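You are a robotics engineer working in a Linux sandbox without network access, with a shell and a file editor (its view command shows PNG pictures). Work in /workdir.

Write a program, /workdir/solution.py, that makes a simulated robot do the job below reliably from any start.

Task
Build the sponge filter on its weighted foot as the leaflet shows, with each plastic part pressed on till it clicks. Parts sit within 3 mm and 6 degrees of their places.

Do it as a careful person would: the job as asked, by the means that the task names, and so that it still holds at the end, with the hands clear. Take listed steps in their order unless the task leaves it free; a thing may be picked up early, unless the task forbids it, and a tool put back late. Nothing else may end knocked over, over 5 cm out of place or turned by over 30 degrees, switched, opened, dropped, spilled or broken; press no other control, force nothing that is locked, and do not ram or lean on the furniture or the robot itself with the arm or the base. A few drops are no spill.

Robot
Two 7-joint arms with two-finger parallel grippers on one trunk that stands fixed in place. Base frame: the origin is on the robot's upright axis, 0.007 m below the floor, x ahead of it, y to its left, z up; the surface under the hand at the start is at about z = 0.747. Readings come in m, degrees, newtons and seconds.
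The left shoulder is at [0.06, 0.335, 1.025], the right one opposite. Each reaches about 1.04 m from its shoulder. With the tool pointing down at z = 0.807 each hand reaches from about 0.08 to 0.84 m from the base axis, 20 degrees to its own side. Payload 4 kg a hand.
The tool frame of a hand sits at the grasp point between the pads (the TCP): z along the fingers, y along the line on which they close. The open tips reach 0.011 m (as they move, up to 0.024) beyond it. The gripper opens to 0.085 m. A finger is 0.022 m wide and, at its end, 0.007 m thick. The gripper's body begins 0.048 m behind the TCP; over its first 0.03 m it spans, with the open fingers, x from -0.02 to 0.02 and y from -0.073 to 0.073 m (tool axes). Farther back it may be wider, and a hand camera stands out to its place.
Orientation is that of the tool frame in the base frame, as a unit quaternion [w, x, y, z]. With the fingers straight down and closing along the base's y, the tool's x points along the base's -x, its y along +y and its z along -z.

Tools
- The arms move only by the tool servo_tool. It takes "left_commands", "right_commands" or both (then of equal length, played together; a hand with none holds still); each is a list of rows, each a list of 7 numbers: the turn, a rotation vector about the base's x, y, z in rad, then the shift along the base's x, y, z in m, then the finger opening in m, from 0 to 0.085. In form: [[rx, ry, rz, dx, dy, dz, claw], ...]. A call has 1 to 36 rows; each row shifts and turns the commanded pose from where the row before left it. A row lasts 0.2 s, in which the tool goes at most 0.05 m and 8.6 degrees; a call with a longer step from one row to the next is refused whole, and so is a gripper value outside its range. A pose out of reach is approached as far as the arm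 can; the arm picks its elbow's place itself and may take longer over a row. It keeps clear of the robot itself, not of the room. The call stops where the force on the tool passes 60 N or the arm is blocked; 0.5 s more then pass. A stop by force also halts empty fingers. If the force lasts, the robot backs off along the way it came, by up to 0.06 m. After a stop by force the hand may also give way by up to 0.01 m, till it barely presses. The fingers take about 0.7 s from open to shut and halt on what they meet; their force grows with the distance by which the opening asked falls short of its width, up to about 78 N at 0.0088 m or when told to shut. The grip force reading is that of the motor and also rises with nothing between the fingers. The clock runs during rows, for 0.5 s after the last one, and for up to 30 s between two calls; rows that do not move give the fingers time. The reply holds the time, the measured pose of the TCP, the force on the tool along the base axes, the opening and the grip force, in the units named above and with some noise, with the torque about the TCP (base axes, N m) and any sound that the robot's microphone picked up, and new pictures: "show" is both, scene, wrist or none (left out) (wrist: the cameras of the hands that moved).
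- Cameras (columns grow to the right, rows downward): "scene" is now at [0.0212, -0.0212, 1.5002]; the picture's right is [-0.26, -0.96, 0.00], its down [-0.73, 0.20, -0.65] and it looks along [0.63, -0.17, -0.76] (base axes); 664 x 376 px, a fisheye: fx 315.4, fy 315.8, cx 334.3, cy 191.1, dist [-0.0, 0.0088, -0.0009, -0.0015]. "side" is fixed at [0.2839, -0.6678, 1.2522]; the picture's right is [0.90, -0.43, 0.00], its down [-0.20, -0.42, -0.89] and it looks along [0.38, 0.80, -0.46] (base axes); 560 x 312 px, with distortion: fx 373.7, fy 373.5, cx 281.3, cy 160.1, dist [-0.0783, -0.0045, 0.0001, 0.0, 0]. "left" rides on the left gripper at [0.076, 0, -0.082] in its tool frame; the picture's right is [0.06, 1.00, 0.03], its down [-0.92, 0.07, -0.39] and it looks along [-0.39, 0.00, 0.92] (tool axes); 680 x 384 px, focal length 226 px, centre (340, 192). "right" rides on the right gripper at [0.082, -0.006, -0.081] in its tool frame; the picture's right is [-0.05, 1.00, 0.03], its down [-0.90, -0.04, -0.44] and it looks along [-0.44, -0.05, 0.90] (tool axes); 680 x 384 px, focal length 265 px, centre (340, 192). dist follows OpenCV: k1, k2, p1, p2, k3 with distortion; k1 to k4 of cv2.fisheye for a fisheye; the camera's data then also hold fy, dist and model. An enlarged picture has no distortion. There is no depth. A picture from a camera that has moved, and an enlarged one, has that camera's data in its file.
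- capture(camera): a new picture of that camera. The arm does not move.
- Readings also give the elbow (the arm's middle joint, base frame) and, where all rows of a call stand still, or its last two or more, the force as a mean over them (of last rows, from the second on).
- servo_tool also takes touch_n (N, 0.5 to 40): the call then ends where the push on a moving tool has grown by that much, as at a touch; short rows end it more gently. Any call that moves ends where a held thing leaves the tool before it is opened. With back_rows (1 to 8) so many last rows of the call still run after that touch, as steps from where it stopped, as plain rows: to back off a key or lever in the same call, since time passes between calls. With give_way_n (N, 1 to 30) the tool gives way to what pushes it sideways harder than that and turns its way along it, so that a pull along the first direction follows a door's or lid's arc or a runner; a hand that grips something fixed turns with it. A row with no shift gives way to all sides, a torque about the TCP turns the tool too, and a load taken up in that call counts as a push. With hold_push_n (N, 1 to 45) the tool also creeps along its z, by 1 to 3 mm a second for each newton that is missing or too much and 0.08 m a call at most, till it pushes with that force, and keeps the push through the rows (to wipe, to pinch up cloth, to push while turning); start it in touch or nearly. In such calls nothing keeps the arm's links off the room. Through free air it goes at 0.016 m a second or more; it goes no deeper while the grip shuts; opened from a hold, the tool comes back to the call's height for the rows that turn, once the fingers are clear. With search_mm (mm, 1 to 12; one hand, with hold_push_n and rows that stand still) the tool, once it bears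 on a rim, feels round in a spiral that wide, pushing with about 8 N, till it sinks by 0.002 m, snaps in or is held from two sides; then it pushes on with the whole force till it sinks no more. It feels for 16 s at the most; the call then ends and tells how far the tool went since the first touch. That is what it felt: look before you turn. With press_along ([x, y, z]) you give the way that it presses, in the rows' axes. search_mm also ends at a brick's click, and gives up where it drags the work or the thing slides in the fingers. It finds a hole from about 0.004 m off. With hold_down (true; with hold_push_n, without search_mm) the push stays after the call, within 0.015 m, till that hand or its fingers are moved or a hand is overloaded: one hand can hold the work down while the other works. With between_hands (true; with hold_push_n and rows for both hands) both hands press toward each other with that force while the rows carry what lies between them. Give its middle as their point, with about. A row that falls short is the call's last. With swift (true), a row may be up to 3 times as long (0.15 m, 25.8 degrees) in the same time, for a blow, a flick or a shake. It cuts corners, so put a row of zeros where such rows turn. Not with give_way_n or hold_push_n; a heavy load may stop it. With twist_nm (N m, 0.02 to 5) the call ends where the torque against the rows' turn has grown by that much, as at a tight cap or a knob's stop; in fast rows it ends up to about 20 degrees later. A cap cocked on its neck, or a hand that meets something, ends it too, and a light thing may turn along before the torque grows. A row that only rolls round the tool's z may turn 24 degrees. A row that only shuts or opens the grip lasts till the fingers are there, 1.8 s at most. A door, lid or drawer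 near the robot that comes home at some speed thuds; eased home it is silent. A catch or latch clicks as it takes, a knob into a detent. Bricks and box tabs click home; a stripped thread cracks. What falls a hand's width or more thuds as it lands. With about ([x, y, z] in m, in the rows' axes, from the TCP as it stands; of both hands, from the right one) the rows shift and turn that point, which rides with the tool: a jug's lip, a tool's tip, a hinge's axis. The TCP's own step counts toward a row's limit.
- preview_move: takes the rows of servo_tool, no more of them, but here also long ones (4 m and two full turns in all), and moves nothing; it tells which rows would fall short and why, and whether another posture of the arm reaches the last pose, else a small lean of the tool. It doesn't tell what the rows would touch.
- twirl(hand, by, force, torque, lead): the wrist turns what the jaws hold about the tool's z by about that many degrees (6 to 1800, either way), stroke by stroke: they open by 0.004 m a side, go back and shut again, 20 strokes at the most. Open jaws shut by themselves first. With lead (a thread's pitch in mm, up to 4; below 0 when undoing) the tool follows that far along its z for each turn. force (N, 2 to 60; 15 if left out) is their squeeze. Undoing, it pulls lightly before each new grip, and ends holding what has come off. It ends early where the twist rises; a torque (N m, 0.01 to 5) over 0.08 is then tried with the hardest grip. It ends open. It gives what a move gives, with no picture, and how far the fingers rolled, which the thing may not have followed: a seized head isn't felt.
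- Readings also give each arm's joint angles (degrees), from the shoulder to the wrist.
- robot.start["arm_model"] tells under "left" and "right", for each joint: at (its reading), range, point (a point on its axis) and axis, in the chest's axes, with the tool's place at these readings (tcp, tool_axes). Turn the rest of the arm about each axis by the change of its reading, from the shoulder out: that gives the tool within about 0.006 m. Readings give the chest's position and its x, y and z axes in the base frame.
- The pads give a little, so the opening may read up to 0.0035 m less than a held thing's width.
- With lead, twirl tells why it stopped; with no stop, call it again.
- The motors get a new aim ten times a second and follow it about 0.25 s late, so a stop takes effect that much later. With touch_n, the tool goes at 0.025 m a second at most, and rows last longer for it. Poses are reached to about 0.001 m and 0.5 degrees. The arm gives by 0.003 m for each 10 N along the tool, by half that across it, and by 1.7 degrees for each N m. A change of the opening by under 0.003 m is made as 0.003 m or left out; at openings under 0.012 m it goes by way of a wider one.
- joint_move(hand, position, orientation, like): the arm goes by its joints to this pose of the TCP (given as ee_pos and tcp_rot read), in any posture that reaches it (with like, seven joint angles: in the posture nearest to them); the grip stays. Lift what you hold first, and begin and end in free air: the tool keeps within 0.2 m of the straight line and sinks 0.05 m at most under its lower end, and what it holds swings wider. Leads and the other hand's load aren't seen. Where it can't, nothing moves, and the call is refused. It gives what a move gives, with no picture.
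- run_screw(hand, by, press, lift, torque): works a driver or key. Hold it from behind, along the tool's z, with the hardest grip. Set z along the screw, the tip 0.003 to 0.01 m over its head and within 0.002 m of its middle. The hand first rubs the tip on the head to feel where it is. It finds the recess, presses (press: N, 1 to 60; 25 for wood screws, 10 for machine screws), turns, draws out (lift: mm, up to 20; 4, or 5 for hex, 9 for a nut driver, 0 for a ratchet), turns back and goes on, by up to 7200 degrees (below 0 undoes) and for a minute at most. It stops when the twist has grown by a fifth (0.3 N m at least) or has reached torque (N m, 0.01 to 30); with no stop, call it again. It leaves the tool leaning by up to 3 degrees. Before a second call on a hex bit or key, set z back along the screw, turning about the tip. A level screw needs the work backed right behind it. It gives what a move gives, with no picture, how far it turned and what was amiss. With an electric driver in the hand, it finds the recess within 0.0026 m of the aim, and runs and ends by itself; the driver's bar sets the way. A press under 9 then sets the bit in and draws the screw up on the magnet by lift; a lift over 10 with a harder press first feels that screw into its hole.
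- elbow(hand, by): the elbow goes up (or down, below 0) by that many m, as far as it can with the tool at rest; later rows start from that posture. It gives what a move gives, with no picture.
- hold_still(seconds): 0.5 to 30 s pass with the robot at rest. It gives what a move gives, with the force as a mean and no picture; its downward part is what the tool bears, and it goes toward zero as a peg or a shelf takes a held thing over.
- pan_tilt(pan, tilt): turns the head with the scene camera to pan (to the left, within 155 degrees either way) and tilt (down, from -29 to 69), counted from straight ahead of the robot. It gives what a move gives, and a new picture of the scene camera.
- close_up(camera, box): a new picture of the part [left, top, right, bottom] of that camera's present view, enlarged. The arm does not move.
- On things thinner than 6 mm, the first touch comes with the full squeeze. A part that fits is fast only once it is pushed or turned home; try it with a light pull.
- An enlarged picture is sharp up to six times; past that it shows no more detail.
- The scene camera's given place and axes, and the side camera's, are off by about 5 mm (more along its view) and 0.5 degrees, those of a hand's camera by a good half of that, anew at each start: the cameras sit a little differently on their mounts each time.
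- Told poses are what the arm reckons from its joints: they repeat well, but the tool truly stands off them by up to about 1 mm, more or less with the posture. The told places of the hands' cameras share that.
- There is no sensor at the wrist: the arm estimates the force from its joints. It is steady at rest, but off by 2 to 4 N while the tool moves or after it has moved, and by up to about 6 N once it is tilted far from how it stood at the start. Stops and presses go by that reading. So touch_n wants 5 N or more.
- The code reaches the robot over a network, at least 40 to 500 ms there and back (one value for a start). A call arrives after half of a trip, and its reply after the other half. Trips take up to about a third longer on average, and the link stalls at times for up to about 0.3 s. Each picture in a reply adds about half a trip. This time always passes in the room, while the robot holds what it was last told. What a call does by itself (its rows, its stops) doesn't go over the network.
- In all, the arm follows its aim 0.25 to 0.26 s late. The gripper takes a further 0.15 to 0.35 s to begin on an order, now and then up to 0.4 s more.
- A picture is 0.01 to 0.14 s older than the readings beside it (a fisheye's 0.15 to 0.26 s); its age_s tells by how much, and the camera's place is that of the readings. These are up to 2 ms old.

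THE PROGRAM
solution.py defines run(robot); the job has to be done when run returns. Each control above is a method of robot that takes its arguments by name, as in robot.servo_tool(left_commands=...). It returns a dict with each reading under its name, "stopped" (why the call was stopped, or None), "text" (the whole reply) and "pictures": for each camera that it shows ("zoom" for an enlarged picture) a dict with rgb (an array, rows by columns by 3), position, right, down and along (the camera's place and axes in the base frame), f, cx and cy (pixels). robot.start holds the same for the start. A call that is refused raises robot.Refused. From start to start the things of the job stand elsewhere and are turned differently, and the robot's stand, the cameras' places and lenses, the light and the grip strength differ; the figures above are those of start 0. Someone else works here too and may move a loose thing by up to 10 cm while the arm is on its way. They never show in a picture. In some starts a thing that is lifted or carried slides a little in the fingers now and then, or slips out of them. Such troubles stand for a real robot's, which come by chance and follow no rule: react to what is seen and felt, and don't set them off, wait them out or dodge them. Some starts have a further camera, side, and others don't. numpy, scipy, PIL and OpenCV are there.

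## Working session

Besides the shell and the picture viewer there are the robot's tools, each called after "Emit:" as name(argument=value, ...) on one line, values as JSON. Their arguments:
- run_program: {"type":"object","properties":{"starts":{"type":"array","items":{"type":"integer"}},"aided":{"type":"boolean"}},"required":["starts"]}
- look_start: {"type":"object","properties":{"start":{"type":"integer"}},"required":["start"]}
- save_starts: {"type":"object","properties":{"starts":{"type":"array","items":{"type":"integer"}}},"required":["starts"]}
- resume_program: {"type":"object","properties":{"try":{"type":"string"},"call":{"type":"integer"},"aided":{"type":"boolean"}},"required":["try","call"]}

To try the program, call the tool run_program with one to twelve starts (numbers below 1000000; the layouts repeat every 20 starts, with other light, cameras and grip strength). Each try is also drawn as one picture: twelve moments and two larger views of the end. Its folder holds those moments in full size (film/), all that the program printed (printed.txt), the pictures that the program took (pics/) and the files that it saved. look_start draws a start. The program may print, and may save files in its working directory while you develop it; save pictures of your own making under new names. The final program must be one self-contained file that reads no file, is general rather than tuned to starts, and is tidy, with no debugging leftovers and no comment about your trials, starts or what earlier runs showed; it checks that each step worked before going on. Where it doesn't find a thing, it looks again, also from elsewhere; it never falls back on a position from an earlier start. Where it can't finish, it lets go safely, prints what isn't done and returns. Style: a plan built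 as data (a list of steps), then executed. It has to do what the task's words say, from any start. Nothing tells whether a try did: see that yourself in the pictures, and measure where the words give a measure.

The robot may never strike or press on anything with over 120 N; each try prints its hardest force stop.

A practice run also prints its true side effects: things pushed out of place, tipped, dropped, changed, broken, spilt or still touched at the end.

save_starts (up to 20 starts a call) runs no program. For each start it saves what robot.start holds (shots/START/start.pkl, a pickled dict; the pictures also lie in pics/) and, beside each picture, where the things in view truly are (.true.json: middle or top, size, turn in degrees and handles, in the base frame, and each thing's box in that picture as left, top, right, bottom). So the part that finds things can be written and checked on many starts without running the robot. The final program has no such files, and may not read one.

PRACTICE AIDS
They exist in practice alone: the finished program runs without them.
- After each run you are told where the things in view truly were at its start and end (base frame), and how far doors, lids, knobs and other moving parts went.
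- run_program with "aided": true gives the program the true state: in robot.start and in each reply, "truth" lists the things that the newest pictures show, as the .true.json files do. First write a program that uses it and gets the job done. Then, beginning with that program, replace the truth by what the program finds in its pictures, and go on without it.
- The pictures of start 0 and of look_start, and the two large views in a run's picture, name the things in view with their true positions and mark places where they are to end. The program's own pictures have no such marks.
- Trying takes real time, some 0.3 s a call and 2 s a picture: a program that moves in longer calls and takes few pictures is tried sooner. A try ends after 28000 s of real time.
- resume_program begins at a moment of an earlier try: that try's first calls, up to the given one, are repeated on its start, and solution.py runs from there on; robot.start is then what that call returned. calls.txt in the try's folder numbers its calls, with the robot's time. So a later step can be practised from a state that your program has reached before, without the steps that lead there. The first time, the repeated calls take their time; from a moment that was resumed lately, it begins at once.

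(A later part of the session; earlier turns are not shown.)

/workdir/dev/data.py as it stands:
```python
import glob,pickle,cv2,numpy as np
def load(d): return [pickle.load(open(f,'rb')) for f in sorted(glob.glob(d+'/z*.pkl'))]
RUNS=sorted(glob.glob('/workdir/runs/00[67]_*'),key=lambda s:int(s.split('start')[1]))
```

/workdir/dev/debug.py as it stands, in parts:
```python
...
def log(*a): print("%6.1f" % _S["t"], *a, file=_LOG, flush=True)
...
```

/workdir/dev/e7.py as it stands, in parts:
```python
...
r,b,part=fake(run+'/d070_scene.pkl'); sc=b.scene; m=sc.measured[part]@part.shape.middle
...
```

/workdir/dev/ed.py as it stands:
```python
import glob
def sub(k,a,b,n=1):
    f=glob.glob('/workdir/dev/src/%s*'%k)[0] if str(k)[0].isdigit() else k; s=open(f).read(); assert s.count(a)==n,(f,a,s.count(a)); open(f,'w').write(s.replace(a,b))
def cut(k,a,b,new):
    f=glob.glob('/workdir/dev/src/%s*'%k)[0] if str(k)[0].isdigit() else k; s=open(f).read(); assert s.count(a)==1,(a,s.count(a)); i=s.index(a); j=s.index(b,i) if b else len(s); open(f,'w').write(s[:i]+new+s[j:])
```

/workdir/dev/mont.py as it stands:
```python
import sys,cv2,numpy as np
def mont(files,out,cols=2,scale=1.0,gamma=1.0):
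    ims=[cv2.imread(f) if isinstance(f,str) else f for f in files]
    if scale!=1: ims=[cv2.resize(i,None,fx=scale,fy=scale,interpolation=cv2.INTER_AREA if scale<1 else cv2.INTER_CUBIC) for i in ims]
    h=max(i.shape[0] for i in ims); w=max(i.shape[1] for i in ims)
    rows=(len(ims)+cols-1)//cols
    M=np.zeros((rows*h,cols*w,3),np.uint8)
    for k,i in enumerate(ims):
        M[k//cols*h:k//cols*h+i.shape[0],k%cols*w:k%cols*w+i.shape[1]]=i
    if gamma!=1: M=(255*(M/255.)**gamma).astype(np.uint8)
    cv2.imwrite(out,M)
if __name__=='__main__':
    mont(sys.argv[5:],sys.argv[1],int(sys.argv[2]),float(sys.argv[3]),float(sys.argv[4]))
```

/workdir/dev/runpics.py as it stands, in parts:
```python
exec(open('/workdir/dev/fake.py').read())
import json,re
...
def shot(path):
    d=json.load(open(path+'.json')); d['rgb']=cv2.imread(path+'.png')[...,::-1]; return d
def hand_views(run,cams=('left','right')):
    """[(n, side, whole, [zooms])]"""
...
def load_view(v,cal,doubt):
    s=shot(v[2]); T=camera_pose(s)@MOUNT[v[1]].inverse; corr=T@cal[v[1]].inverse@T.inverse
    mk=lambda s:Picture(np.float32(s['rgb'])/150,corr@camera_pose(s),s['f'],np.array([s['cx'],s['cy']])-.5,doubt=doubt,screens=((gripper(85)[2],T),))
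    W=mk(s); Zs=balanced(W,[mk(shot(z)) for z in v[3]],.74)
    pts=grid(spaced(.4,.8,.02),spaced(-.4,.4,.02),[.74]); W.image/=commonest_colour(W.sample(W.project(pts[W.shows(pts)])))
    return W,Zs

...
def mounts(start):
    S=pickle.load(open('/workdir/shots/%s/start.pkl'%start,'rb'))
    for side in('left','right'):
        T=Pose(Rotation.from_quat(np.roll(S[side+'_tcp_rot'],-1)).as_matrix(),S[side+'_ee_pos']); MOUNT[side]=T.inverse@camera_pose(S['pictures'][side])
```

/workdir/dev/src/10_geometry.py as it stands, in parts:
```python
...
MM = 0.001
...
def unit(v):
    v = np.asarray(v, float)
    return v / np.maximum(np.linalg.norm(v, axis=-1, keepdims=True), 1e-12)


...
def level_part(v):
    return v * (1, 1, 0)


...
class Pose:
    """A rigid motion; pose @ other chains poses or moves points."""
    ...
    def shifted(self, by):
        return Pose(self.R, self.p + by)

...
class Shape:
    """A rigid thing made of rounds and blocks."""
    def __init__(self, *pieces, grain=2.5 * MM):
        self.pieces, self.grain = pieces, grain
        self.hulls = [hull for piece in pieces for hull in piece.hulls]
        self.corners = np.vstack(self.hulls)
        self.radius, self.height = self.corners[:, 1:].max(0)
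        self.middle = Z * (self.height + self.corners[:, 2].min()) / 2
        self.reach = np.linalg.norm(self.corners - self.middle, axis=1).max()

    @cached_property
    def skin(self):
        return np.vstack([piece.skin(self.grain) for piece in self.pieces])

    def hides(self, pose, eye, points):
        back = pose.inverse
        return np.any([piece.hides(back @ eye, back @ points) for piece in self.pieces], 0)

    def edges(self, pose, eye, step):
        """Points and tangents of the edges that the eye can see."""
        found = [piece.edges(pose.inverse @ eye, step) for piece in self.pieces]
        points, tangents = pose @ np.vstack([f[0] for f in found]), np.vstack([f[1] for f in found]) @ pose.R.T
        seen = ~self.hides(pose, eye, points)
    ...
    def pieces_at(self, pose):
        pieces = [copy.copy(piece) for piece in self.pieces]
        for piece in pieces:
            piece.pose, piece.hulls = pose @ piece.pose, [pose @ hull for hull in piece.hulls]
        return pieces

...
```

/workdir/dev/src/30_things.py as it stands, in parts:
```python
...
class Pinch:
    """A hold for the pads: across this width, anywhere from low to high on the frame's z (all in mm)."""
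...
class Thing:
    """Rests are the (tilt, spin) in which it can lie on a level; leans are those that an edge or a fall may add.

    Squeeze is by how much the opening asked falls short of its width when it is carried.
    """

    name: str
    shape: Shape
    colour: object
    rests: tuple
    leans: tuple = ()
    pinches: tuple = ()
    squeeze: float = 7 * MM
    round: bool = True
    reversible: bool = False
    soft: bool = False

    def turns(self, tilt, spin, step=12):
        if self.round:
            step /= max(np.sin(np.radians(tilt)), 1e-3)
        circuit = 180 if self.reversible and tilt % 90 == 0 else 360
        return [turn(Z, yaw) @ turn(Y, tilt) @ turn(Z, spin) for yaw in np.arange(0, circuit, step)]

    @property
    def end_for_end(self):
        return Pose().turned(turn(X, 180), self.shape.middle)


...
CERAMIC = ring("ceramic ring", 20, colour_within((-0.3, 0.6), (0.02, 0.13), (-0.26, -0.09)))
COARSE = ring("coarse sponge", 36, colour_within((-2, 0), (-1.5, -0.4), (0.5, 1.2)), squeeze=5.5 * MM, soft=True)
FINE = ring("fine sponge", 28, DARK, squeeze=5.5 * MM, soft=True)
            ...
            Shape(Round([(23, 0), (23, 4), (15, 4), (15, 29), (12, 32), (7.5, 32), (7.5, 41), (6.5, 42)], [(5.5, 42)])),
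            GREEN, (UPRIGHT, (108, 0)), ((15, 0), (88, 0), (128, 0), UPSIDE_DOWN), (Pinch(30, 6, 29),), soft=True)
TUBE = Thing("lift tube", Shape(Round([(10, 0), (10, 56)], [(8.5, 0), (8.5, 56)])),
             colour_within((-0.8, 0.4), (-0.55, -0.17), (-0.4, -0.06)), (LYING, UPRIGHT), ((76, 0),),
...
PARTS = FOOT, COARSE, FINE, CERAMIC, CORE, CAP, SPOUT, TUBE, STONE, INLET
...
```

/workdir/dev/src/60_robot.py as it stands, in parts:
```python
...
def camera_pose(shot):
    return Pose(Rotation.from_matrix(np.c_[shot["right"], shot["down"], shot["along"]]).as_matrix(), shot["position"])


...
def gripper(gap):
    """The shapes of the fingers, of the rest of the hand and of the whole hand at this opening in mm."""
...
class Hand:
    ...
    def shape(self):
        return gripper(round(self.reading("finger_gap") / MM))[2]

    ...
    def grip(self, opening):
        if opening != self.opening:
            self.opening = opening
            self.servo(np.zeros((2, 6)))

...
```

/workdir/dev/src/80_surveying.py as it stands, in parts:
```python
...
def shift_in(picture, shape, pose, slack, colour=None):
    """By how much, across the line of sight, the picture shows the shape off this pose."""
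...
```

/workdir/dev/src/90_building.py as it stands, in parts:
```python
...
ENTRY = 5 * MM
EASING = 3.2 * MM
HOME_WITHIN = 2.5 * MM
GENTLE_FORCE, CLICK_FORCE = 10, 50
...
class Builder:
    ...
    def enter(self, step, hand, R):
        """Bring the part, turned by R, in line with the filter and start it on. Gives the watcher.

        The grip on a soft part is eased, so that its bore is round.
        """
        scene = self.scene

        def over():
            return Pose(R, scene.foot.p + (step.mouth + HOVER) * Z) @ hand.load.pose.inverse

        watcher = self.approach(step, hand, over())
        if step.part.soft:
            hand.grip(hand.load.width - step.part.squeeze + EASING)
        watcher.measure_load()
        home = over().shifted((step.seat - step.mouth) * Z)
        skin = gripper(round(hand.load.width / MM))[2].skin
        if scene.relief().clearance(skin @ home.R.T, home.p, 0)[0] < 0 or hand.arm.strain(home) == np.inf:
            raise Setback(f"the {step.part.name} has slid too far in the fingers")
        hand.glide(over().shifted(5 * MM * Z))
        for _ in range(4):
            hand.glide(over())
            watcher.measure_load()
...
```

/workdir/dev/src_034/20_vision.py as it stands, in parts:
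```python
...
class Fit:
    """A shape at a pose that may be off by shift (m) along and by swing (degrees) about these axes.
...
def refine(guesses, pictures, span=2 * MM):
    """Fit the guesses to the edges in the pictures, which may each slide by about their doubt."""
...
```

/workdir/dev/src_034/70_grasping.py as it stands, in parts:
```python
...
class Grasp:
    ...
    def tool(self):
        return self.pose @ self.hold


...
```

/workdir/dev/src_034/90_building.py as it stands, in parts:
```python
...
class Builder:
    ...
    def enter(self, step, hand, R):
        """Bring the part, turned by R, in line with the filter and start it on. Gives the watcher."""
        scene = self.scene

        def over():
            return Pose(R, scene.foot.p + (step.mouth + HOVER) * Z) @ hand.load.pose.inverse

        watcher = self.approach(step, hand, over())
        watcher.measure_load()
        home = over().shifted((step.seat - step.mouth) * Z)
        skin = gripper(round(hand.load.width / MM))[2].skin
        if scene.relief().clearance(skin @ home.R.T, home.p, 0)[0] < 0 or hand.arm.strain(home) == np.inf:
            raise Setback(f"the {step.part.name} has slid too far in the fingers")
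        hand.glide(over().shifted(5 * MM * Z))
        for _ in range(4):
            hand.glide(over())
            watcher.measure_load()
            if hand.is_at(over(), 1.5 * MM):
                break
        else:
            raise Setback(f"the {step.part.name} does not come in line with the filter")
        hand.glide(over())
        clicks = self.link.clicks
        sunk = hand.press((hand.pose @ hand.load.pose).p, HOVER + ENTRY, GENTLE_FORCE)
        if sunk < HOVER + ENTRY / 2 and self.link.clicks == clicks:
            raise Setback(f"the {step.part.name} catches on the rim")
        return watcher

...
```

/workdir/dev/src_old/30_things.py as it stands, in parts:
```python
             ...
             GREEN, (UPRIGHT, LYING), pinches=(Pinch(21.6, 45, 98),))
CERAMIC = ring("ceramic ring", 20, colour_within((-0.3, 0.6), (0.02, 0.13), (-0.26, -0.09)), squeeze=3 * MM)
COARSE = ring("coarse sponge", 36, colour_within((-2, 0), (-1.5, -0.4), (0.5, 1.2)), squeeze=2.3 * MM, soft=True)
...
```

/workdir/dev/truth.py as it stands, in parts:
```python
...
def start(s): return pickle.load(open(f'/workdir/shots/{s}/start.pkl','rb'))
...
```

```bash
cd /workdir; python3 - <<'E'
import sys; sys.path.insert(0,'/workdir/dev')
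from ed import *
sub(90,'EASING = 3.2 * MM\n','')
sub(90,'''        if step.part.soft:
            hand.grip(hand.load.width - step.part.squeeze + EASING)
''','')
sub(90,''' Gives the watcher.

        The grip on a soft part is eased, so that its bore is round.
        """''',''' Gives the watcher."""''')
sub(30,'squeeze=5.5 * MM','squeeze=3 * MM',2)
sub(30,'(Pinch(30, 6, 29),), soft=True)','(Pinch(30, 6, 29),),\n            squeeze=4 * MM, soft=True)')
E
diff dev/src/30_things.py dev/src_034/30_things.py; for r in 028 034; do grep -h "check gap" runs/${r}_*/log.txt runs/${r}_*/*/log.txt 2>/dev/null | grep -E "of (57|30)" | awk '{print $4,$6,$8,$10}' | sort -k2,3 | uniq | awk '{k=$2" "$3; a[k]=a[k]" "$1"/"$4} END{for(k in a) print k":"a[k]}'; done; ls runs | tail -14; cat dev/runpics.py; cat dev/e7.py
```

```text
31c31
<     squeeze: float = 7 * MM
---
>     squeeze: float = 5 * MM
62,63c62,63
< COARSE = ring("coarse sponge", 36, colour_within((-2, 0), (-1.5, -0.4), (0.5, 1.2)), squeeze=3 * MM, soft=True)
< FINE = ring("fine sponge", 28, DARK, squeeze=3 * MM, soft=True)
---
> COARSE = ring("coarse sponge", 36, colour_within((-2, 0), (-1.5, -0.4), (0.5, 1.2)), squeeze=3.3 * MM, soft=True)
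> FINE = ring("fine sponge", 28, DARK, squeeze=3.3 * MM, soft=True)
82c82
<               colour_within((-2, 0.3), (0.5, 2), (-1.7, 0.5)), (LYING, UPRIGHT), ((70, 0), (115, 0)),
---
>               colour_within((-2, 0.3), (0.55, 2), (-0.5, 0.3)), (LYING, UPRIGHT), ((70, 0), (115, 0)),
30.0 26.0: 24.8/4 26.0/0 26.3/3 26.4/3 26.9/3 27.3/3 27.6/1 27.7/3
57.0 52.0: 55.4/20 55.5/17 55.7/19 56.7/19 56.8/46 56.8/47 56.9/28 56.9/31
57.0 54.7: 53.5/1 54.0/1 55.2/0 55.2/1 55.4/0 55.5/0 55.6/1 55.7/0 55.8/1
30.0 26.0: 26.2/3 26.4/3 26.4/4 26.5/3 26.7/3 26.8/2 27.2/4 27.3/2
57.0 53.7: 52.0/0 52.0/1 52.4/0 52.4/1 52.5/1 52.8/1 52.8/2 53.3/0 53.3/1 54.0/1 54.2/1 54.3/1 54.5/1
57.0 52.0: 52.5/0 55.3/26 55.6/18 55.6/31 55.9/18 56.0/17 56.0/30 56.3/25 56.4/22 56.5/30 56.7/28 56.7/44
034_start40
034_start50
039_start22
039_start34
039_start36
039_start39
039_start41
039_start42
039_start43
039_start44
039_start45
039_start46
039_start47
039_start50
exec(open('/workdir/dev/fake.py').read())
import json,re
_r,_b,_=fake(); MOUNT={h.side:h.mount for h in _b.hands}
def calib(run):
    out={}
    for l in open(run+'/log.txt'):
        m=re.match(r'.*calib (\w+) \[(.*)\] \[(.*)\]',l)
        if m: out[m[1]]=Pose(Rotation.from_rotvec(np.radians(np.array(m[3].split(),float))).as_matrix(),np.array(m[2].split(),float)*MM)
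    return out
def shot(path):
    d=json.load(open(path+'.json')); d['rgb']=cv2.imread(path+'.png')[...,::-1]; return d
def hand_views(run,cams=('left','right')):
    """[(n, side, whole, [zooms])]"""
    cal=calib(run); out=[]
    for f in sorted(glob.glob(run+'/pics/*.png'),key=lambda f:int(os.path.basename(f).split('_')[0])):
        n,k=os.path.basename(f)[:-4].split('_')
        if n=='000': continue
        if k=='zoom': out[-1][3].append(f[:-4])
        else: out.append((n,k,f[:-4],[]))
    return [v for v in out if v[1] in cams],cal
def load_view(v,cal,doubt):
    s=shot(v[2]); T=camera_pose(s)@MOUNT[v[1]].inverse; corr=T@cal[v[1]].inverse@T.inverse
    mk=lambda s:Picture(np.float32(s['rgb'])/150,corr@camera_pose(s),s['f'],np.array([s['cx'],s['cy']])-.5,doubt=doubt,screens=((gripper(85)[2],T),))
    W=mk(s); Zs=balanced(W,[mk(shot(z)) for z in v[3]],.74)
    pts=grid(spaced(.4,.8,.02),spaced(-.4,.4,.02),[.74]); W.image/=commonest_colour(W.sample(W.project(pts[W.shows(pts)])))
    return W,Zs

def head_map(v,level):
    mk=lambda s:Picture(np.float32(s['rgb'])/150,camera_pose(s),s['f'],np.array([s['cx'],s['cy']])-.5,fisheye=s['dist'] if s.get('model')=='fisheye' else None,doubt=.0007)
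    return TableMap(balanced(mk(shot(v[2])),[mk(shot(z)) for z in v[3]],level),level)

def mounts(start):
    S=pickle.load(open('/workdir/shots/%s/start.pkl'%start,'rb'))
    for side in('left','right'):
        T=Pose(Rotation.from_quat(np.roll(S[side+'_tcp_rot'],-1)).as_matrix(),S[side+'_ee_pos']); MOUNT[side]=T.inverse@camera_pose(S['pictures'][side])
exec(open('/workdir/dev/runpics.py').read())
run='runs/034_start25'; mounts(25); V,cal=hand_views(run)
r,b,part=fake(run+'/d070_scene.pkl'); sc=b.scene; m=sc.measured[part]@part.shape.middle
J=[json.load(open(v[2]+'.json')) for v in V]
ks=[k for k in range(len(V)-1) if all(angle_between(J[j]['along'],m-J[j]['position'])<8 and len(V[j][3])==1 and np.linalg.norm(m-J[j]['position'])>.19 for j in(k,k+1))]
print(ks,sc.measured[part].x)
for k in ks[-3:]:
    Ps=[load_view(V[j],cal,.0015)[1][0] for j in(k,k+1)]
    t=time.time(); p=measured_pose(SPOUT,sc.sighted[SPOUT][0],Ps,sc.level); print(k,p and (p.x,best_fit(SPOUT,[p],Ps)[0]),time.time()-t)
for run in sorted(glob.glob('runs/034_*')+glob.glob('runs/028_*')):
    V,_=hand_views(run,('scene',)); r,b,part=fake(sorted(glob.glob(run+'/d*scene.pkl'))[0]); sc=b.scene
    T=head_map([v for v in V if len(v[3])==3][0],sc.level); T.cover(LEAFLET,sc.leaflet)
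    print(run[-2:],['%.2f'%s.score for s in T.sightings(INLET)][:2],end=' ')
```

```bash
cd /workdir; for s in 22 34 36 42 46 47 50 43 41 44; do echo "-- $s"; dev/L 039_start$s | grep -E "INSPECT" | grep -vE "TRUE\[[^]]*\] (0|1|2|180|179) " | cut -c1-210; done
```

```text
-- 22
 398.8 INSPECT NONE 0.23 sup [33.] d [-1.4 4.8 5.6] [-0.1 0.6 -0.] rel [-0.8 3. 39.9] TRUE[110. 155. 10.] 90  gap 54.9 -78/30 -38/21 d028
 894.5 INSPECT NONE 0.27 sup [28.] d [-0.3 0.9 0.3] [0.2 -0.1 0.1] rel [-3.4 -2.2 95.8] TRUE[-1. -251. 5.] 15  gap 26.0 -78/33 -38/23 d065
1075.2 INSPECT NONE 0.28 sup [25.] d [0.1 0.3 0.] [0.5 -0. -0.] rel [-2.9 -2.4 103.] TRUE[-9. 11. 111.] 38  gap 44.5 19/36 49/16 d076
-- 34
 524.0 INSPECT NONE 0.17 sup [16.] d [-0.8 -3.8 4.1] [-1.4 0.8 -0.] rel [0.2 -2.6 39.5] TRUE[-74. 2. 6.] 165  gap 55.2 48/19 88/29 d036
 723.8 INSPECT NONE 0.27 sup [25.] d [0.1 0.7 0.1] [0.8 0.4 -0.1] rel [-2.7 3.2 105.8] TRUE[-8. 0. 108.] 155  gap 71.7 48/19 88/29 d048
-- 36
 457.2 INSPECT NONE 0.27 sup [30.] d [0.6 1.8 -10.7] [0.6 -0.6 -0.1] rel [-2.2 2.7 99.2] TRUE[-1. 8. 108.] 27  gap 71.6 36/26 76/26 d031
1346.6 INSPECT NONE 0.21 sup [23.] d [-5.7 5.7 -1.4] [0. 0.4 -0.] rel [-3.1 2.7 101.6] TRUE[36. -149. 7.] 18  gap 26.0 76/29 36/29 d096
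1523.3 INSPECT NONE 0.22 sup [23.] d [0. -4.3 -0.5] [1.6 0.1 0.3] rel [-2.8 -2. 106.] TRUE[-12. -3. 109.] 31  gap 43.9 -85/30 -45/30 d107
-- 42
1116.3 INSPECT NONE 0.28 sup [28.] d [-1.1 0.7 1.8] [-1.3 -1.1 -0.] rel [-1.2 2.2 106.7] TRUE[-6. 9. 109.] 31  gap 44.1 -45/29 -85/29 d062
-- 46
 766.7 INSPECT 0.32 sup [80. 34.] d [0.4 0.8 -5.6] [0.4 -0.7 -0.1] rel [1.2 2.7 101.] TRUE[1. 2. 107.] 12  gap 70.8 28/19 68/29 d039
1047.5 INSPECT NONE 0.17 sup [17.] d [0.6 0.2 -0.7] [-0.6 0.2 -0.2] rel [-0.4 0.6 71.2] TRUE[56. 30. 9.] 161  gap 71.3 28/19 67/29 d051
-- 47
 611.3 INSPECT NONE 0.18 sup [25.] d [-1.3 3.2 4.1] [0.9 0.1 0.] rel [-1.9 3.4 40.] TRUE[90. 75. 11.] 90  gap 54.7 -76/29 -36/29 d041
 715.6 INSPECT NONE 0.19 sup [26.] d [-0.1 -0.2 -17.7] [0.1 -0.5 -0.] rel [2.7 -3.2 60.5] TRUE[79. 46. 10.] 90  gap 54.7 43/26 82/26 d048
 872.7 INSPECT 0.30 sup [80. 34.] d [-0.4 -0.3 3.5] [-0.6 -0. 0.2] rel [0.1 2.9 103.7] TRUE[-1. 4. 106.] 15  gap 71.5 33/26 71/26 d058
1422.7 INSPECT NONE 0.22 sup [23.] d [0.1 -0.1 0.2] [0.2 -0.6 -0.] rel [0.7 -2.6 103.2] TRUE[-12. 4. 109.] 33  gap 44.4 91/29 52/18 d101
-- 50
 534.4 INSPECT 0.31 sup [83. 33.] d [0.2 1.6 -0.5] [0.2 0.9 0.1] rel [3.3 -0.8 103.2] TRUE[2. -5. 107.] 21  gap 71.5 42/23 82/23 d033
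 800.0 INSPECT NONE 0.22 sup [23.] d [-0.1 0.6 -9.2] [-0.5 0.4 0.] rel [2.8 3.4 106.8] TRUE[13. -5. 105.] 51  gap 71.5 -70/16 -50/46 d046
-- 43
 750.0 INSPECT NONE 0.29 sup [30.] d [0.5 -6.9 -13.8] [-1. -1.2 0.1] rel [-2.3 -3.7 100.7] TRUE[-2. -2. 107.] 17  gap 71.6 -96/36 -85/56 d046
-- 41
-- 44
 439.8 INSPECT NONE 0.25 sup [28.] d [0. 0.7 0.1] [0.5 -0.2 -0.1] rel [0.4 -0.5 35.8] TRUE[110. 8. 10.] 90  gap 55.3 32/21 73/31 d029
 553.0 INSPECT NONE 0.14 sup [21.] d [-4.2 -3.3 73.2] [-1.7 0.8 0.] rel [-3.9 -2.7 109.5] TRUE[136. 21. 10.] 90  gap 55.3 -74/25 -34/25 d037
 870.6 INSPECT NONE 0.35 sup [37.] d [0.5 2.4 -4.4] [1.1 -0.2 -0.1] rel [-0. -1. 36.6] TRUE[67. 29. 6.] 165  gap 54.2 32/21 73/31 d061
```

```bash
cd /workdir; cat dev/fake.py | head -50; dev/L 034_start25 | grep -E " held|=====" | cut -c1-220 | head -12
```

```text
exec(open('/workdir/dev/dv.py').read())
np.set_printoptions(precision=1)
class FakeRobot:
    class Refused(Exception): pass
    def __init__(s): s.start=pickle.load(open('/workdir/shots/0/start.pkl','rb')); s.log=[]
    def put(s,side,joints):
        t=s.arms[side].stance(np.array(joints,float))[2]
        return {'stopped':None,side+'_joint angles':list(joints),side+'_ee_pos':t.p,side+'_tcp_rot':np.roll(Rotation.from_matrix(t.R).as_quat(),1)}
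    def joint_move(s,hand,position,orientation,like): s.log.append((hand,np.round(np.array(position)*1000),np.round(like))); return s.put(hand,like)
    def servo_tool(s,**k):
        side=[h for h in('left','right') if h+'_commands' in k][0]; return {'stopped':None,side+'_finger_gap':k[side+'_commands'][-1][6]}
def fake(path=None):
    r=FakeRobot(); b=Builder(r); r.arms={h.side:h.arm for h in b.hands}; part=None
    for h in b.hands: b.link.readings.update(r.put(h.side,h.arm.posture(h.rest,0)))
    if path:
        st,k=pickle.load(open(path,'rb')); sc=b.scene; A=(*PARTS,*BOARDS); P=lambda p:p and Pose(*p); part=PARTS[k]
        sc.level,sc.bare,sc.clutter,sc.foot,sc.leaflet=st['level'],st['bare'],st['clutter'],P(st['foot']),P(st['leaflet'])
        sc.built={A[k]:P(v) for k,v in st['built'].items()}; sc.measured={A[k]:P(v) for k,v in st['measured'].items()}
        sc.sighted={A[k]:[Sighting(1,P(v),np.array([.02,0,1.5]))] for k,v in st['sighted'].items()}; sc.pegs=dict(enumerate(P(v) for v in st['pegs']))
        sc.fast=[t for t in sc.built if t not in RINGS and t is not STONE]
    return r,b,part
 73.6 ===== slotted core
 162.7 held 0.63 sup [68. 69.] d [-0.1 -0.6 -0.7] [-0.5 0.2 0.] rel [-0.1 -0. 62.] TRUE[0. 1. 62.] 1  views 42/71 -67/39 -16/59 d009
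 180.1 held 0.63 sup [67. 66.] d [-0.2 0.9 0.8] [0.6 -0.1 -0.] rel [-0.4 -0.3 33.1] TRUE[0. 0. 33.] 1  views 44/67 -16/59 -67/39 d010
 218.4 ===== ceramic ring
 299.2 held 0.75 sup [72. 80.] d [0.5 0.2 -0.4] [-0.3 -1.4 -0.] rel [0.9 -1.1 148.1] TRUE[1. -2. 148.] 1  views -44/73 61/24 89/54 d018
 310.3 held 0.74 sup [72. 78.] d [0.2 -0.2 -0.5] [-0.9 -0.5 0.] rel [-0.9 0.6 119.8] TRUE[-1. 0. 120.] 0  views -47/69 89/54 61/24 d019
 350.2 ===== coarse sponge
 433.1 held 0.55 sup [72. 58.] d [0.5 0.4 -0.3] [0.1 0.3 0.] rel [1.7 0.1 148.6] TRUE[1. -1. 148.] 0  views -38/75 66/24 26/14 d027
 446.8 held 0.53 sup [85. 54.] d [0.2 0.5 -0.5] [-0.1 0.3 0.] rel [0. 0.4 119.9] TRUE[0. -1. 120.] 0  views -38/72 26/14 66/24 d028
 456.7 ! servo_tool stopped in row 1 (left hand): the held thing left the tool; heard None
 490.8 ===== fine sponge
 577.5 held 0.55 sup [66. 55.] d [0. -0.4 0.1] [0.2 0.6 0.] rel [1. -0.5 149.] TRUE[1. 0. 148.] 1  views -44/73 61/24 89/54 d036
```

```bash
cd /workdir; python3 - <<'E'
import sys; sys.path.insert(0,'/workdir/dev')
from ed import *
sub(10,'''    @property
    def inverse(self):
        return Pose(self.R.T, -self.R.T @ self.p)
''','''    @cached_property
    def inverse(self):
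        back = cv2.invert(self.R)[1]
        return Pose(back, -back @ self.p)
''')
E
cat dev/dv.py | head -20
cat > dev/e8.py <<'E'
exec(open('/workdir/dev/runpics.py').read())
def triples(run):
    V,cal=hand_views(run)
    return [(V[k-2],V[k-1],V[k]) if V[k-2][1]==V[k-1][1] else (V[k-3],V[k-1],V[k]) for k in range(3,len(V)) if V[k][1]!=V[k-1][1] and len(V[k][3])>=1 and len(V[k-1][3])==2 and k>8],cal
res=[]
for run in sorted(glob.glob('runs/034_*')):
    mounts(int(run.split('start')[1])); T,cal=triples(run); L=[];part=None;gap=0
    for l in open(run+'/log.txt'):
        if '=====' in l: part=[p for p in PARTS if p.name in l][0]
        if 'check gap' in l: gap=float(l.split()[3])
        m=re.match(r'.* held .*?rel \[(.*?)\] TRUE\[(.*?)\].*foot\[(.*?)\]',l)
        if re.match(r'.* held  ?(NONE|0)',l): L.append((part,gap,m))
        m=re.match(r'.*follow True \[(.*?)\]',l)
        if m: foot=np.array(m[1].split(),float)*MM
    if len(T)!=len(L): print(run,len(T),len(L)); continue
    for (a,b,c),(part,gap,m) in zip(T,L):
        if part not in(COARSE,FINE) or not m: continue
        rel=np.array(m[1].split(),float)*MM
        if rel[2]>.125: continue
        s=shot(c[2]); tool=camera_pose(s)@MOUNT[c[1]].inverse
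        scr=(gripper(54)[2],tool)
        Ps=[load_view(c,cal,.001)[1][0],load_view(b,cal,.0007)[1][1]]
        Ps=[replace(p,screens=(scr,)) for p in Ps]
        y=unit(level_part(tool.y)); x=np.cross(y,Z); out=[]
        for ky,kx in((0,0),(1,0),(2,0),(3,0),(1,1),(2,1),(2,2),(3,1.5),(3,3),(4,2),(4,4)):
            sh=Shape(*part.shape.pieces_at(Pose(np.eye(3)-ky/57*np.outer(y,y)+kx/57*np.outer(x,x))))
            out.append(max(refine([Fit(sh,Pose(p=foot+rel+o*MM*x),5*MM,np.array([.5,10,.5]),tool.R)],Ps)[0].support for o in(-1,0,1)))
        print(run[-2:],part.name[:4],gap,np.round(np.array(out)*100).astype(int))
E
OMP_NUM_THREADS=1 python3 dev/e8.py
```

```text
import sys,glob,pickle,time; sys.path.insert(0,'/workdir/dev')
for f in sorted(glob.glob('/workdir/dev/src/*.py')): exec(compile(open(f).read(),f,'exec'))
from data import *; from mont import mont
np.set_printoptions(precision=2,suppress=True,linewidth=200)
def pic(p,fix=None,white=None):
    cam=Pose(Rotation.from_matrix(np.c_[p['right'],p['down'],p['along']]).as_matrix(),p['position'])
    if fix is not None:
        T=Pose(p['tcp'][1],p['tcp'][0]); cam=T@fix@T.inverse@cam
    return Picture((p['rgb']/(150. if white is None else white)).astype('f'),cam,p['f'],np.array((p['cx']-.5,p['cy']-.5)),fisheye=p.get('dist') if p.get('model')=='fisheye' else None)
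def draw(P,items,k=2,half=None,step=None,gain=150,gam=0.7):
    im=cv2.resize((255*np.clip(P.image*gain/255,0,1)**gam).astype('uint8')[...,::-1],None,fx=k,fy=k,interpolation=cv2.INTER_CUBIC if k>=1 else cv2.INTER_AREA)
    for s,pose in items:
        _,px,_=P.outline(s,pose,step or 5/k/P.scale(pose@s.middle))
        for u in px: cv2.circle(im,tuple(np.round(((u+.5)*k-.5)*16).astype(int)),10,(255,0,255),-1,cv2.LINE_AA,4)
    if half:
        s,pose=items[0]; c=P.project(pose@s.middle)*k
        im=cv2.getRectSubPix(im,(2*half,2*half),tuple(map(float,c)))
    return im
import os
if os.path.exists('/workdir/v/a.png'): os.remove('/workdir/v/a.png')
runs/034_start22 43 22
runs/034_start25 43 23
runs/034_start29 42 22
runs/034_start32 34 20
runs/034_start34 50 26
runs/034_start35 43 25
runs/034_start36 1 0
runs/034_start37 43 24
runs/034_start38 40 23
runs/034_start39 1 0Traceback (most recent call last):
  File "/workdir/dev/e8.py", line 7, in <module>
    mounts(int(run.split('start')[1])); T,cal=triples(run); L=[];part=None;gap=0
    ~~~~~~^^^^^^^^^^^^^^^^^^^^^^^^^^^^
  File "<string>", line 33, in mounts
FileNotFoundError: [Errno 2] No such file or directory: '/workdir/shots/40/start.pkl'
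```

```bash
cd /workdir; sed -n 100,108p runs/034_start25/calls.txt | cut -c1-120; ls runs/034_start25/pics | head -8; cat runs/034_start40/pics/000_left.json
```

```text
100 205.9 s servo_tool
101 207.5 s servo_tool
102 208.0 s capture
103 208.5 s close_up
104 209.1 s close_up
105 213.9 s joint_move
106 218.4 s joint_move
107 218.8 s capture
108 219.3 s close_up
000_left.json
000_left.png
000_right.json
000_right.png
000_scene.json
000_scene.png
000_side.json
000_side.png
{"position": [0.4419, 0.1463, 1.092], "right": [0.0193, 0.9994, -0.0283], "down": [0.9335, -0.008, 0.3586], "along": [0.3581, -0.0333, -0.9331], "f": 251.2, "cx": 340.0, "cy": 192.0, "age_s": 0.095}
```

```bash
cd /workdir; cat >> dev/runpics.py <<'E'

def mounts(run):
    """the start tool pose is fingers-down; its place follows from the nominal mount if no shot is saved"""
    st=str(run).split('start')[-1]; f='/workdir/shots/%s/start.pkl'%st
    if not os.path.exists(f): return False
    S=pickle.load(open(f,'rb'))
    for side in('left','right'):
        T=Pose(Rotation.from_quat(np.roll(S[side+'_tcp_rot'],-1)).as_matrix(),S[side+'_ee_pos']); MOUNT[side]=T.inverse@camera_pose(S['pictures'][side])
    return True
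def timed_views(run):
    """views with the robot's time of their last close-up"""
    V,cal=hand_views(run,('left','right','scene')); ts=[]
    for l in open(run+'/calls.txt'):
        w=l.split()
        if len(w)<4: continue
        if w[3] in('capture','pan_tilt'): ts.append(float(w[1]))
        if w[3]=='close_up': ts[-1]=float(w[1])
    assert len(ts)==len(V),(len(ts),len(V))
    return V,np.array(ts),cal
def events(run,kind):
    """(time, part, gap, foot, rel, true, tilt, line) of each 'held' or 'INSPECT' line"""
    part=None;gap=0;foot=None
    for l in open(run+'/log.txt'):
        if '=====' in l: part=[p for p in PARTS if p.name in l][0]
        if 'check gap' in l: gap=float(l.split()[3])
        if m:=re.match(r'.*follow True \[(.*?)\]',l): foot=np.array(m[1].split(),float)*MM
        if m:=re.match(r' *([\d.]+) +'+kind+r' .*?rel \[(.*?)\] TRUE\[(.*?)\] (\d+)',l):
            yield float(m[1]),part,gap,foot,np.array(m[2].split(),float)*MM,np.array(m[3].split(),float)*MM,int(m[4]),l
E
cat > dev/e8.py <<'E'
exec(open('/workdir/dev/runpics.py').read())
for run in sorted(glob.glob('runs/034_*')):
    if not mounts(run): continue
    V,ts,cal=timed_views(run)
    for t,part,gap,foot,rel,true,tilt,l in events(run,'held'):
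        if part not in(COARSE,FINE) or rel[2]>.125: continue
        k=np.searchsorted(ts,t+.01)-1; b,c=V[k-1],V[k]
        s=shot(c[2]); tool=camera_pose(s)@MOUNT[c[1]].inverse
        scr=(gripper(54)[2],tool)
        Ps=[load_view(c,cal,.001)[1][0],load_view(b,cal,.0007)[1][1]]
        Ps=[replace(p,screens=(scr,)) for p in Ps]
        g=Pose(p=foot+rel); Ps=[p.shifted(-shift_in(p,part.shape,g,5*MM,part.colour)) for p in Ps]
        y=unit(level_part(tool.y)); x=np.cross(y,Z); out=[]
        for ky,kx in((0,0),(1,0),(2,0),(3,0),(1,1),(2,1),(2,2),(3,1.5),(3,3),(4,2),(4,4)):
            sh=Shape(*part.shape.pieces_at(Pose(np.eye(3)-ky/57*np.outer(y,y)+kx/57*np.outer(x,x))))
            out.append(max(refine([Fit(sh,g.shifted(o*MM*x),5*MM,np.array([.5,10,.5]),tool.R)],Ps)[0].support for o in(-1,0,1)))
        print(run[-2:],part.name[:4],gap,np.round(np.array(out)*100).astype(int))
E
OMP_NUM_THREADS=1 python3 dev/e8.py
```

```text
22 coar 53.3 [45 43 43 40 44 43 43 41 40 39 39]
22 fine 53.3 [42 41 40 39 39 39 40 38 38 38 35]
22 fine 53.3 [44 46 46 46 44 44 38 39 37 37 31]
25 coar 52.4 [39 39 39 39 37 37 38 37 38 38 36]
25 fine 52.4 [42 41 42 44 43 42 41 42 43 40 40]
29 coar 54.0 [39 38 35 36 39 36 35 33 37 34 35]
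29 fine 54.3 [40 40 39 36 39 36 36 36 33 35 33]
32 coar 52.5 [43 39 39 36 41 38 40 38 41 36 39]
32 coar 54.2 [34 34 34 34 32 32 31 32 31 31 32]
32 fine 52.8 [43 45 44 41 43 43 41 39 41 38 35]
34 coar 52.8 [35 34 33 33 35 32 31 33 31 32 34]
34 fine 52.5 [34 32 32 32 32 31 32 33 36 35 35]
34 fine 52.8 [30 30 29 30 29 29 30 30 31 31 28]
34 fine 52.8 [48 54 58 61 56 56 50 51 48 48 43]
34 fine 52.8 [41 45 51 64 48 58 70 77 54 59 42]
35 coar 52.8 [40 40 40 38 41 39 40 37 38 36 37]
35 fine 52.5 [43 41 39 40 42 40 40 38 36 37 36]
37 coar 52.0 [37 35 35 33 36 34 35 35 36 33 36]
37 fine 54.0 [35 36 36 36 34 35 35 34 34 37 33]
38 coar 52.4 [40 38 36 35 36 34 35 35 33 35 34]
38 fine 52.8 [40 37 36 36 37 35 35 34 35 35 34]
50 coar 54.5 [31 32 32 32 34 33 30 33 31 31 31]
50 fine 54.5 [39 38 40 39 40 37 38 38 36 37 35]
50 fine 54.5 [84 84 71 63 71 62 55 55 47 50 42]
50 fine 54.5 [72 84 70 58 49 55 47 50 45 45 38]
```

```bash
cd /workdir; python3 dev/mont.py v/a.png 1 0.62 1 runs/034_start25/d028*.jpg runs/034_start25/d037*.jpg $(dev/L 034_start34 | grep " held" | grep -o "d0[0-9]*$" | sed -n '10p;12p' | sed 's#^#runs/034_start34/#; s#$#*.jpg#'); dev/L 034_start34 | grep -E " held|SETB|=====|pressed" | cut -c1-170 | sed -n 12,28p
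```

```text
 369.5 held 0.51 sup [71. 53.] d [-0.3 0.1 0.1] [-0.3 0.3 -0.] rel [0.1 -0.8 148.5] TRUE[1. 0. 147.] 0  views -52/67 63/29 91/59 d027
 378.0 held 0.52 sup [74. 54.] d [0.1 0.1 -0.1] [0.2 -0.1 0.] rel [0.2 0.9 120.1] TRUE[1. 1. 119.] 0  views -50/62 91/59 63/19 d028
 385.2 pressed 9.1 of 9.0
 398.6 pressed 74.8 of 74.2
 408.1 ===== fine sponge
 482.3 held 0.50 sup [77. 51.] d [-0.6 0.2 0.] [0.1 0.9 0.] rel [0.7 1.3 149.3] TRUE[1. 1. 149.] 0  views -55/73 63/29 113/39 d036
 492.4 held 0.46 sup [83. 47.] d [-0.6 0.7 -0.5] [-0.1 0.2 0.] rel [0. -0.5 120.4] TRUE[0. -1. 120.] 0  views -52/70 113/39 63/29 d037
 498.8 ! servo_tool stopped in row 1 (left hand): the held thing left the tool; heard None
 500.0 pressed 9.7 of 9.0
 510.6 pressed 38.6 of 38.1
 520.0 SETBACK the fine sponge is not on the filter
 614.2 held 0.46 sup [71. 46.] d [1.3 -3. -2.1] [1.7 -0.3 -0.] rel [1.2 -1.5 148.] TRUE[1. 0. 148.] 180  views -131/81 -63/30 -104/50 d046
 623.0 held 0.44 sup [79. 47.] d [-0.3 -0.2 -0.2] [0.4 0.7 0.] rel [-1. 1.1 120.5] TRUE[-1. 2. 120.] 179  views -119/80 -104/50 -63/30 d047
 630.5 held 0.48 sup [77. 50.] d [-0.2 -0.3 -0.4] [0. 0.3 -0.] rel [-0.5 1.3 121.2] TRUE[1. 1. 120.] 179  views -125/81 -63/30 -104/50 d048
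 638.4 held 0.48 sup [78. 51.] d [0.4 -0.8 -1.] [0.1 0.1 -0.] rel [0.5 -0.4 119.9] TRUE[2. -1. 119.] 178  views -125/81 -104/50 -63/30 d049
 644.9 ! servo_tool stopped in row 1 (right hand): the held thing left the tool; heard None
 647.6 pressed 9.5 of 9.0
```

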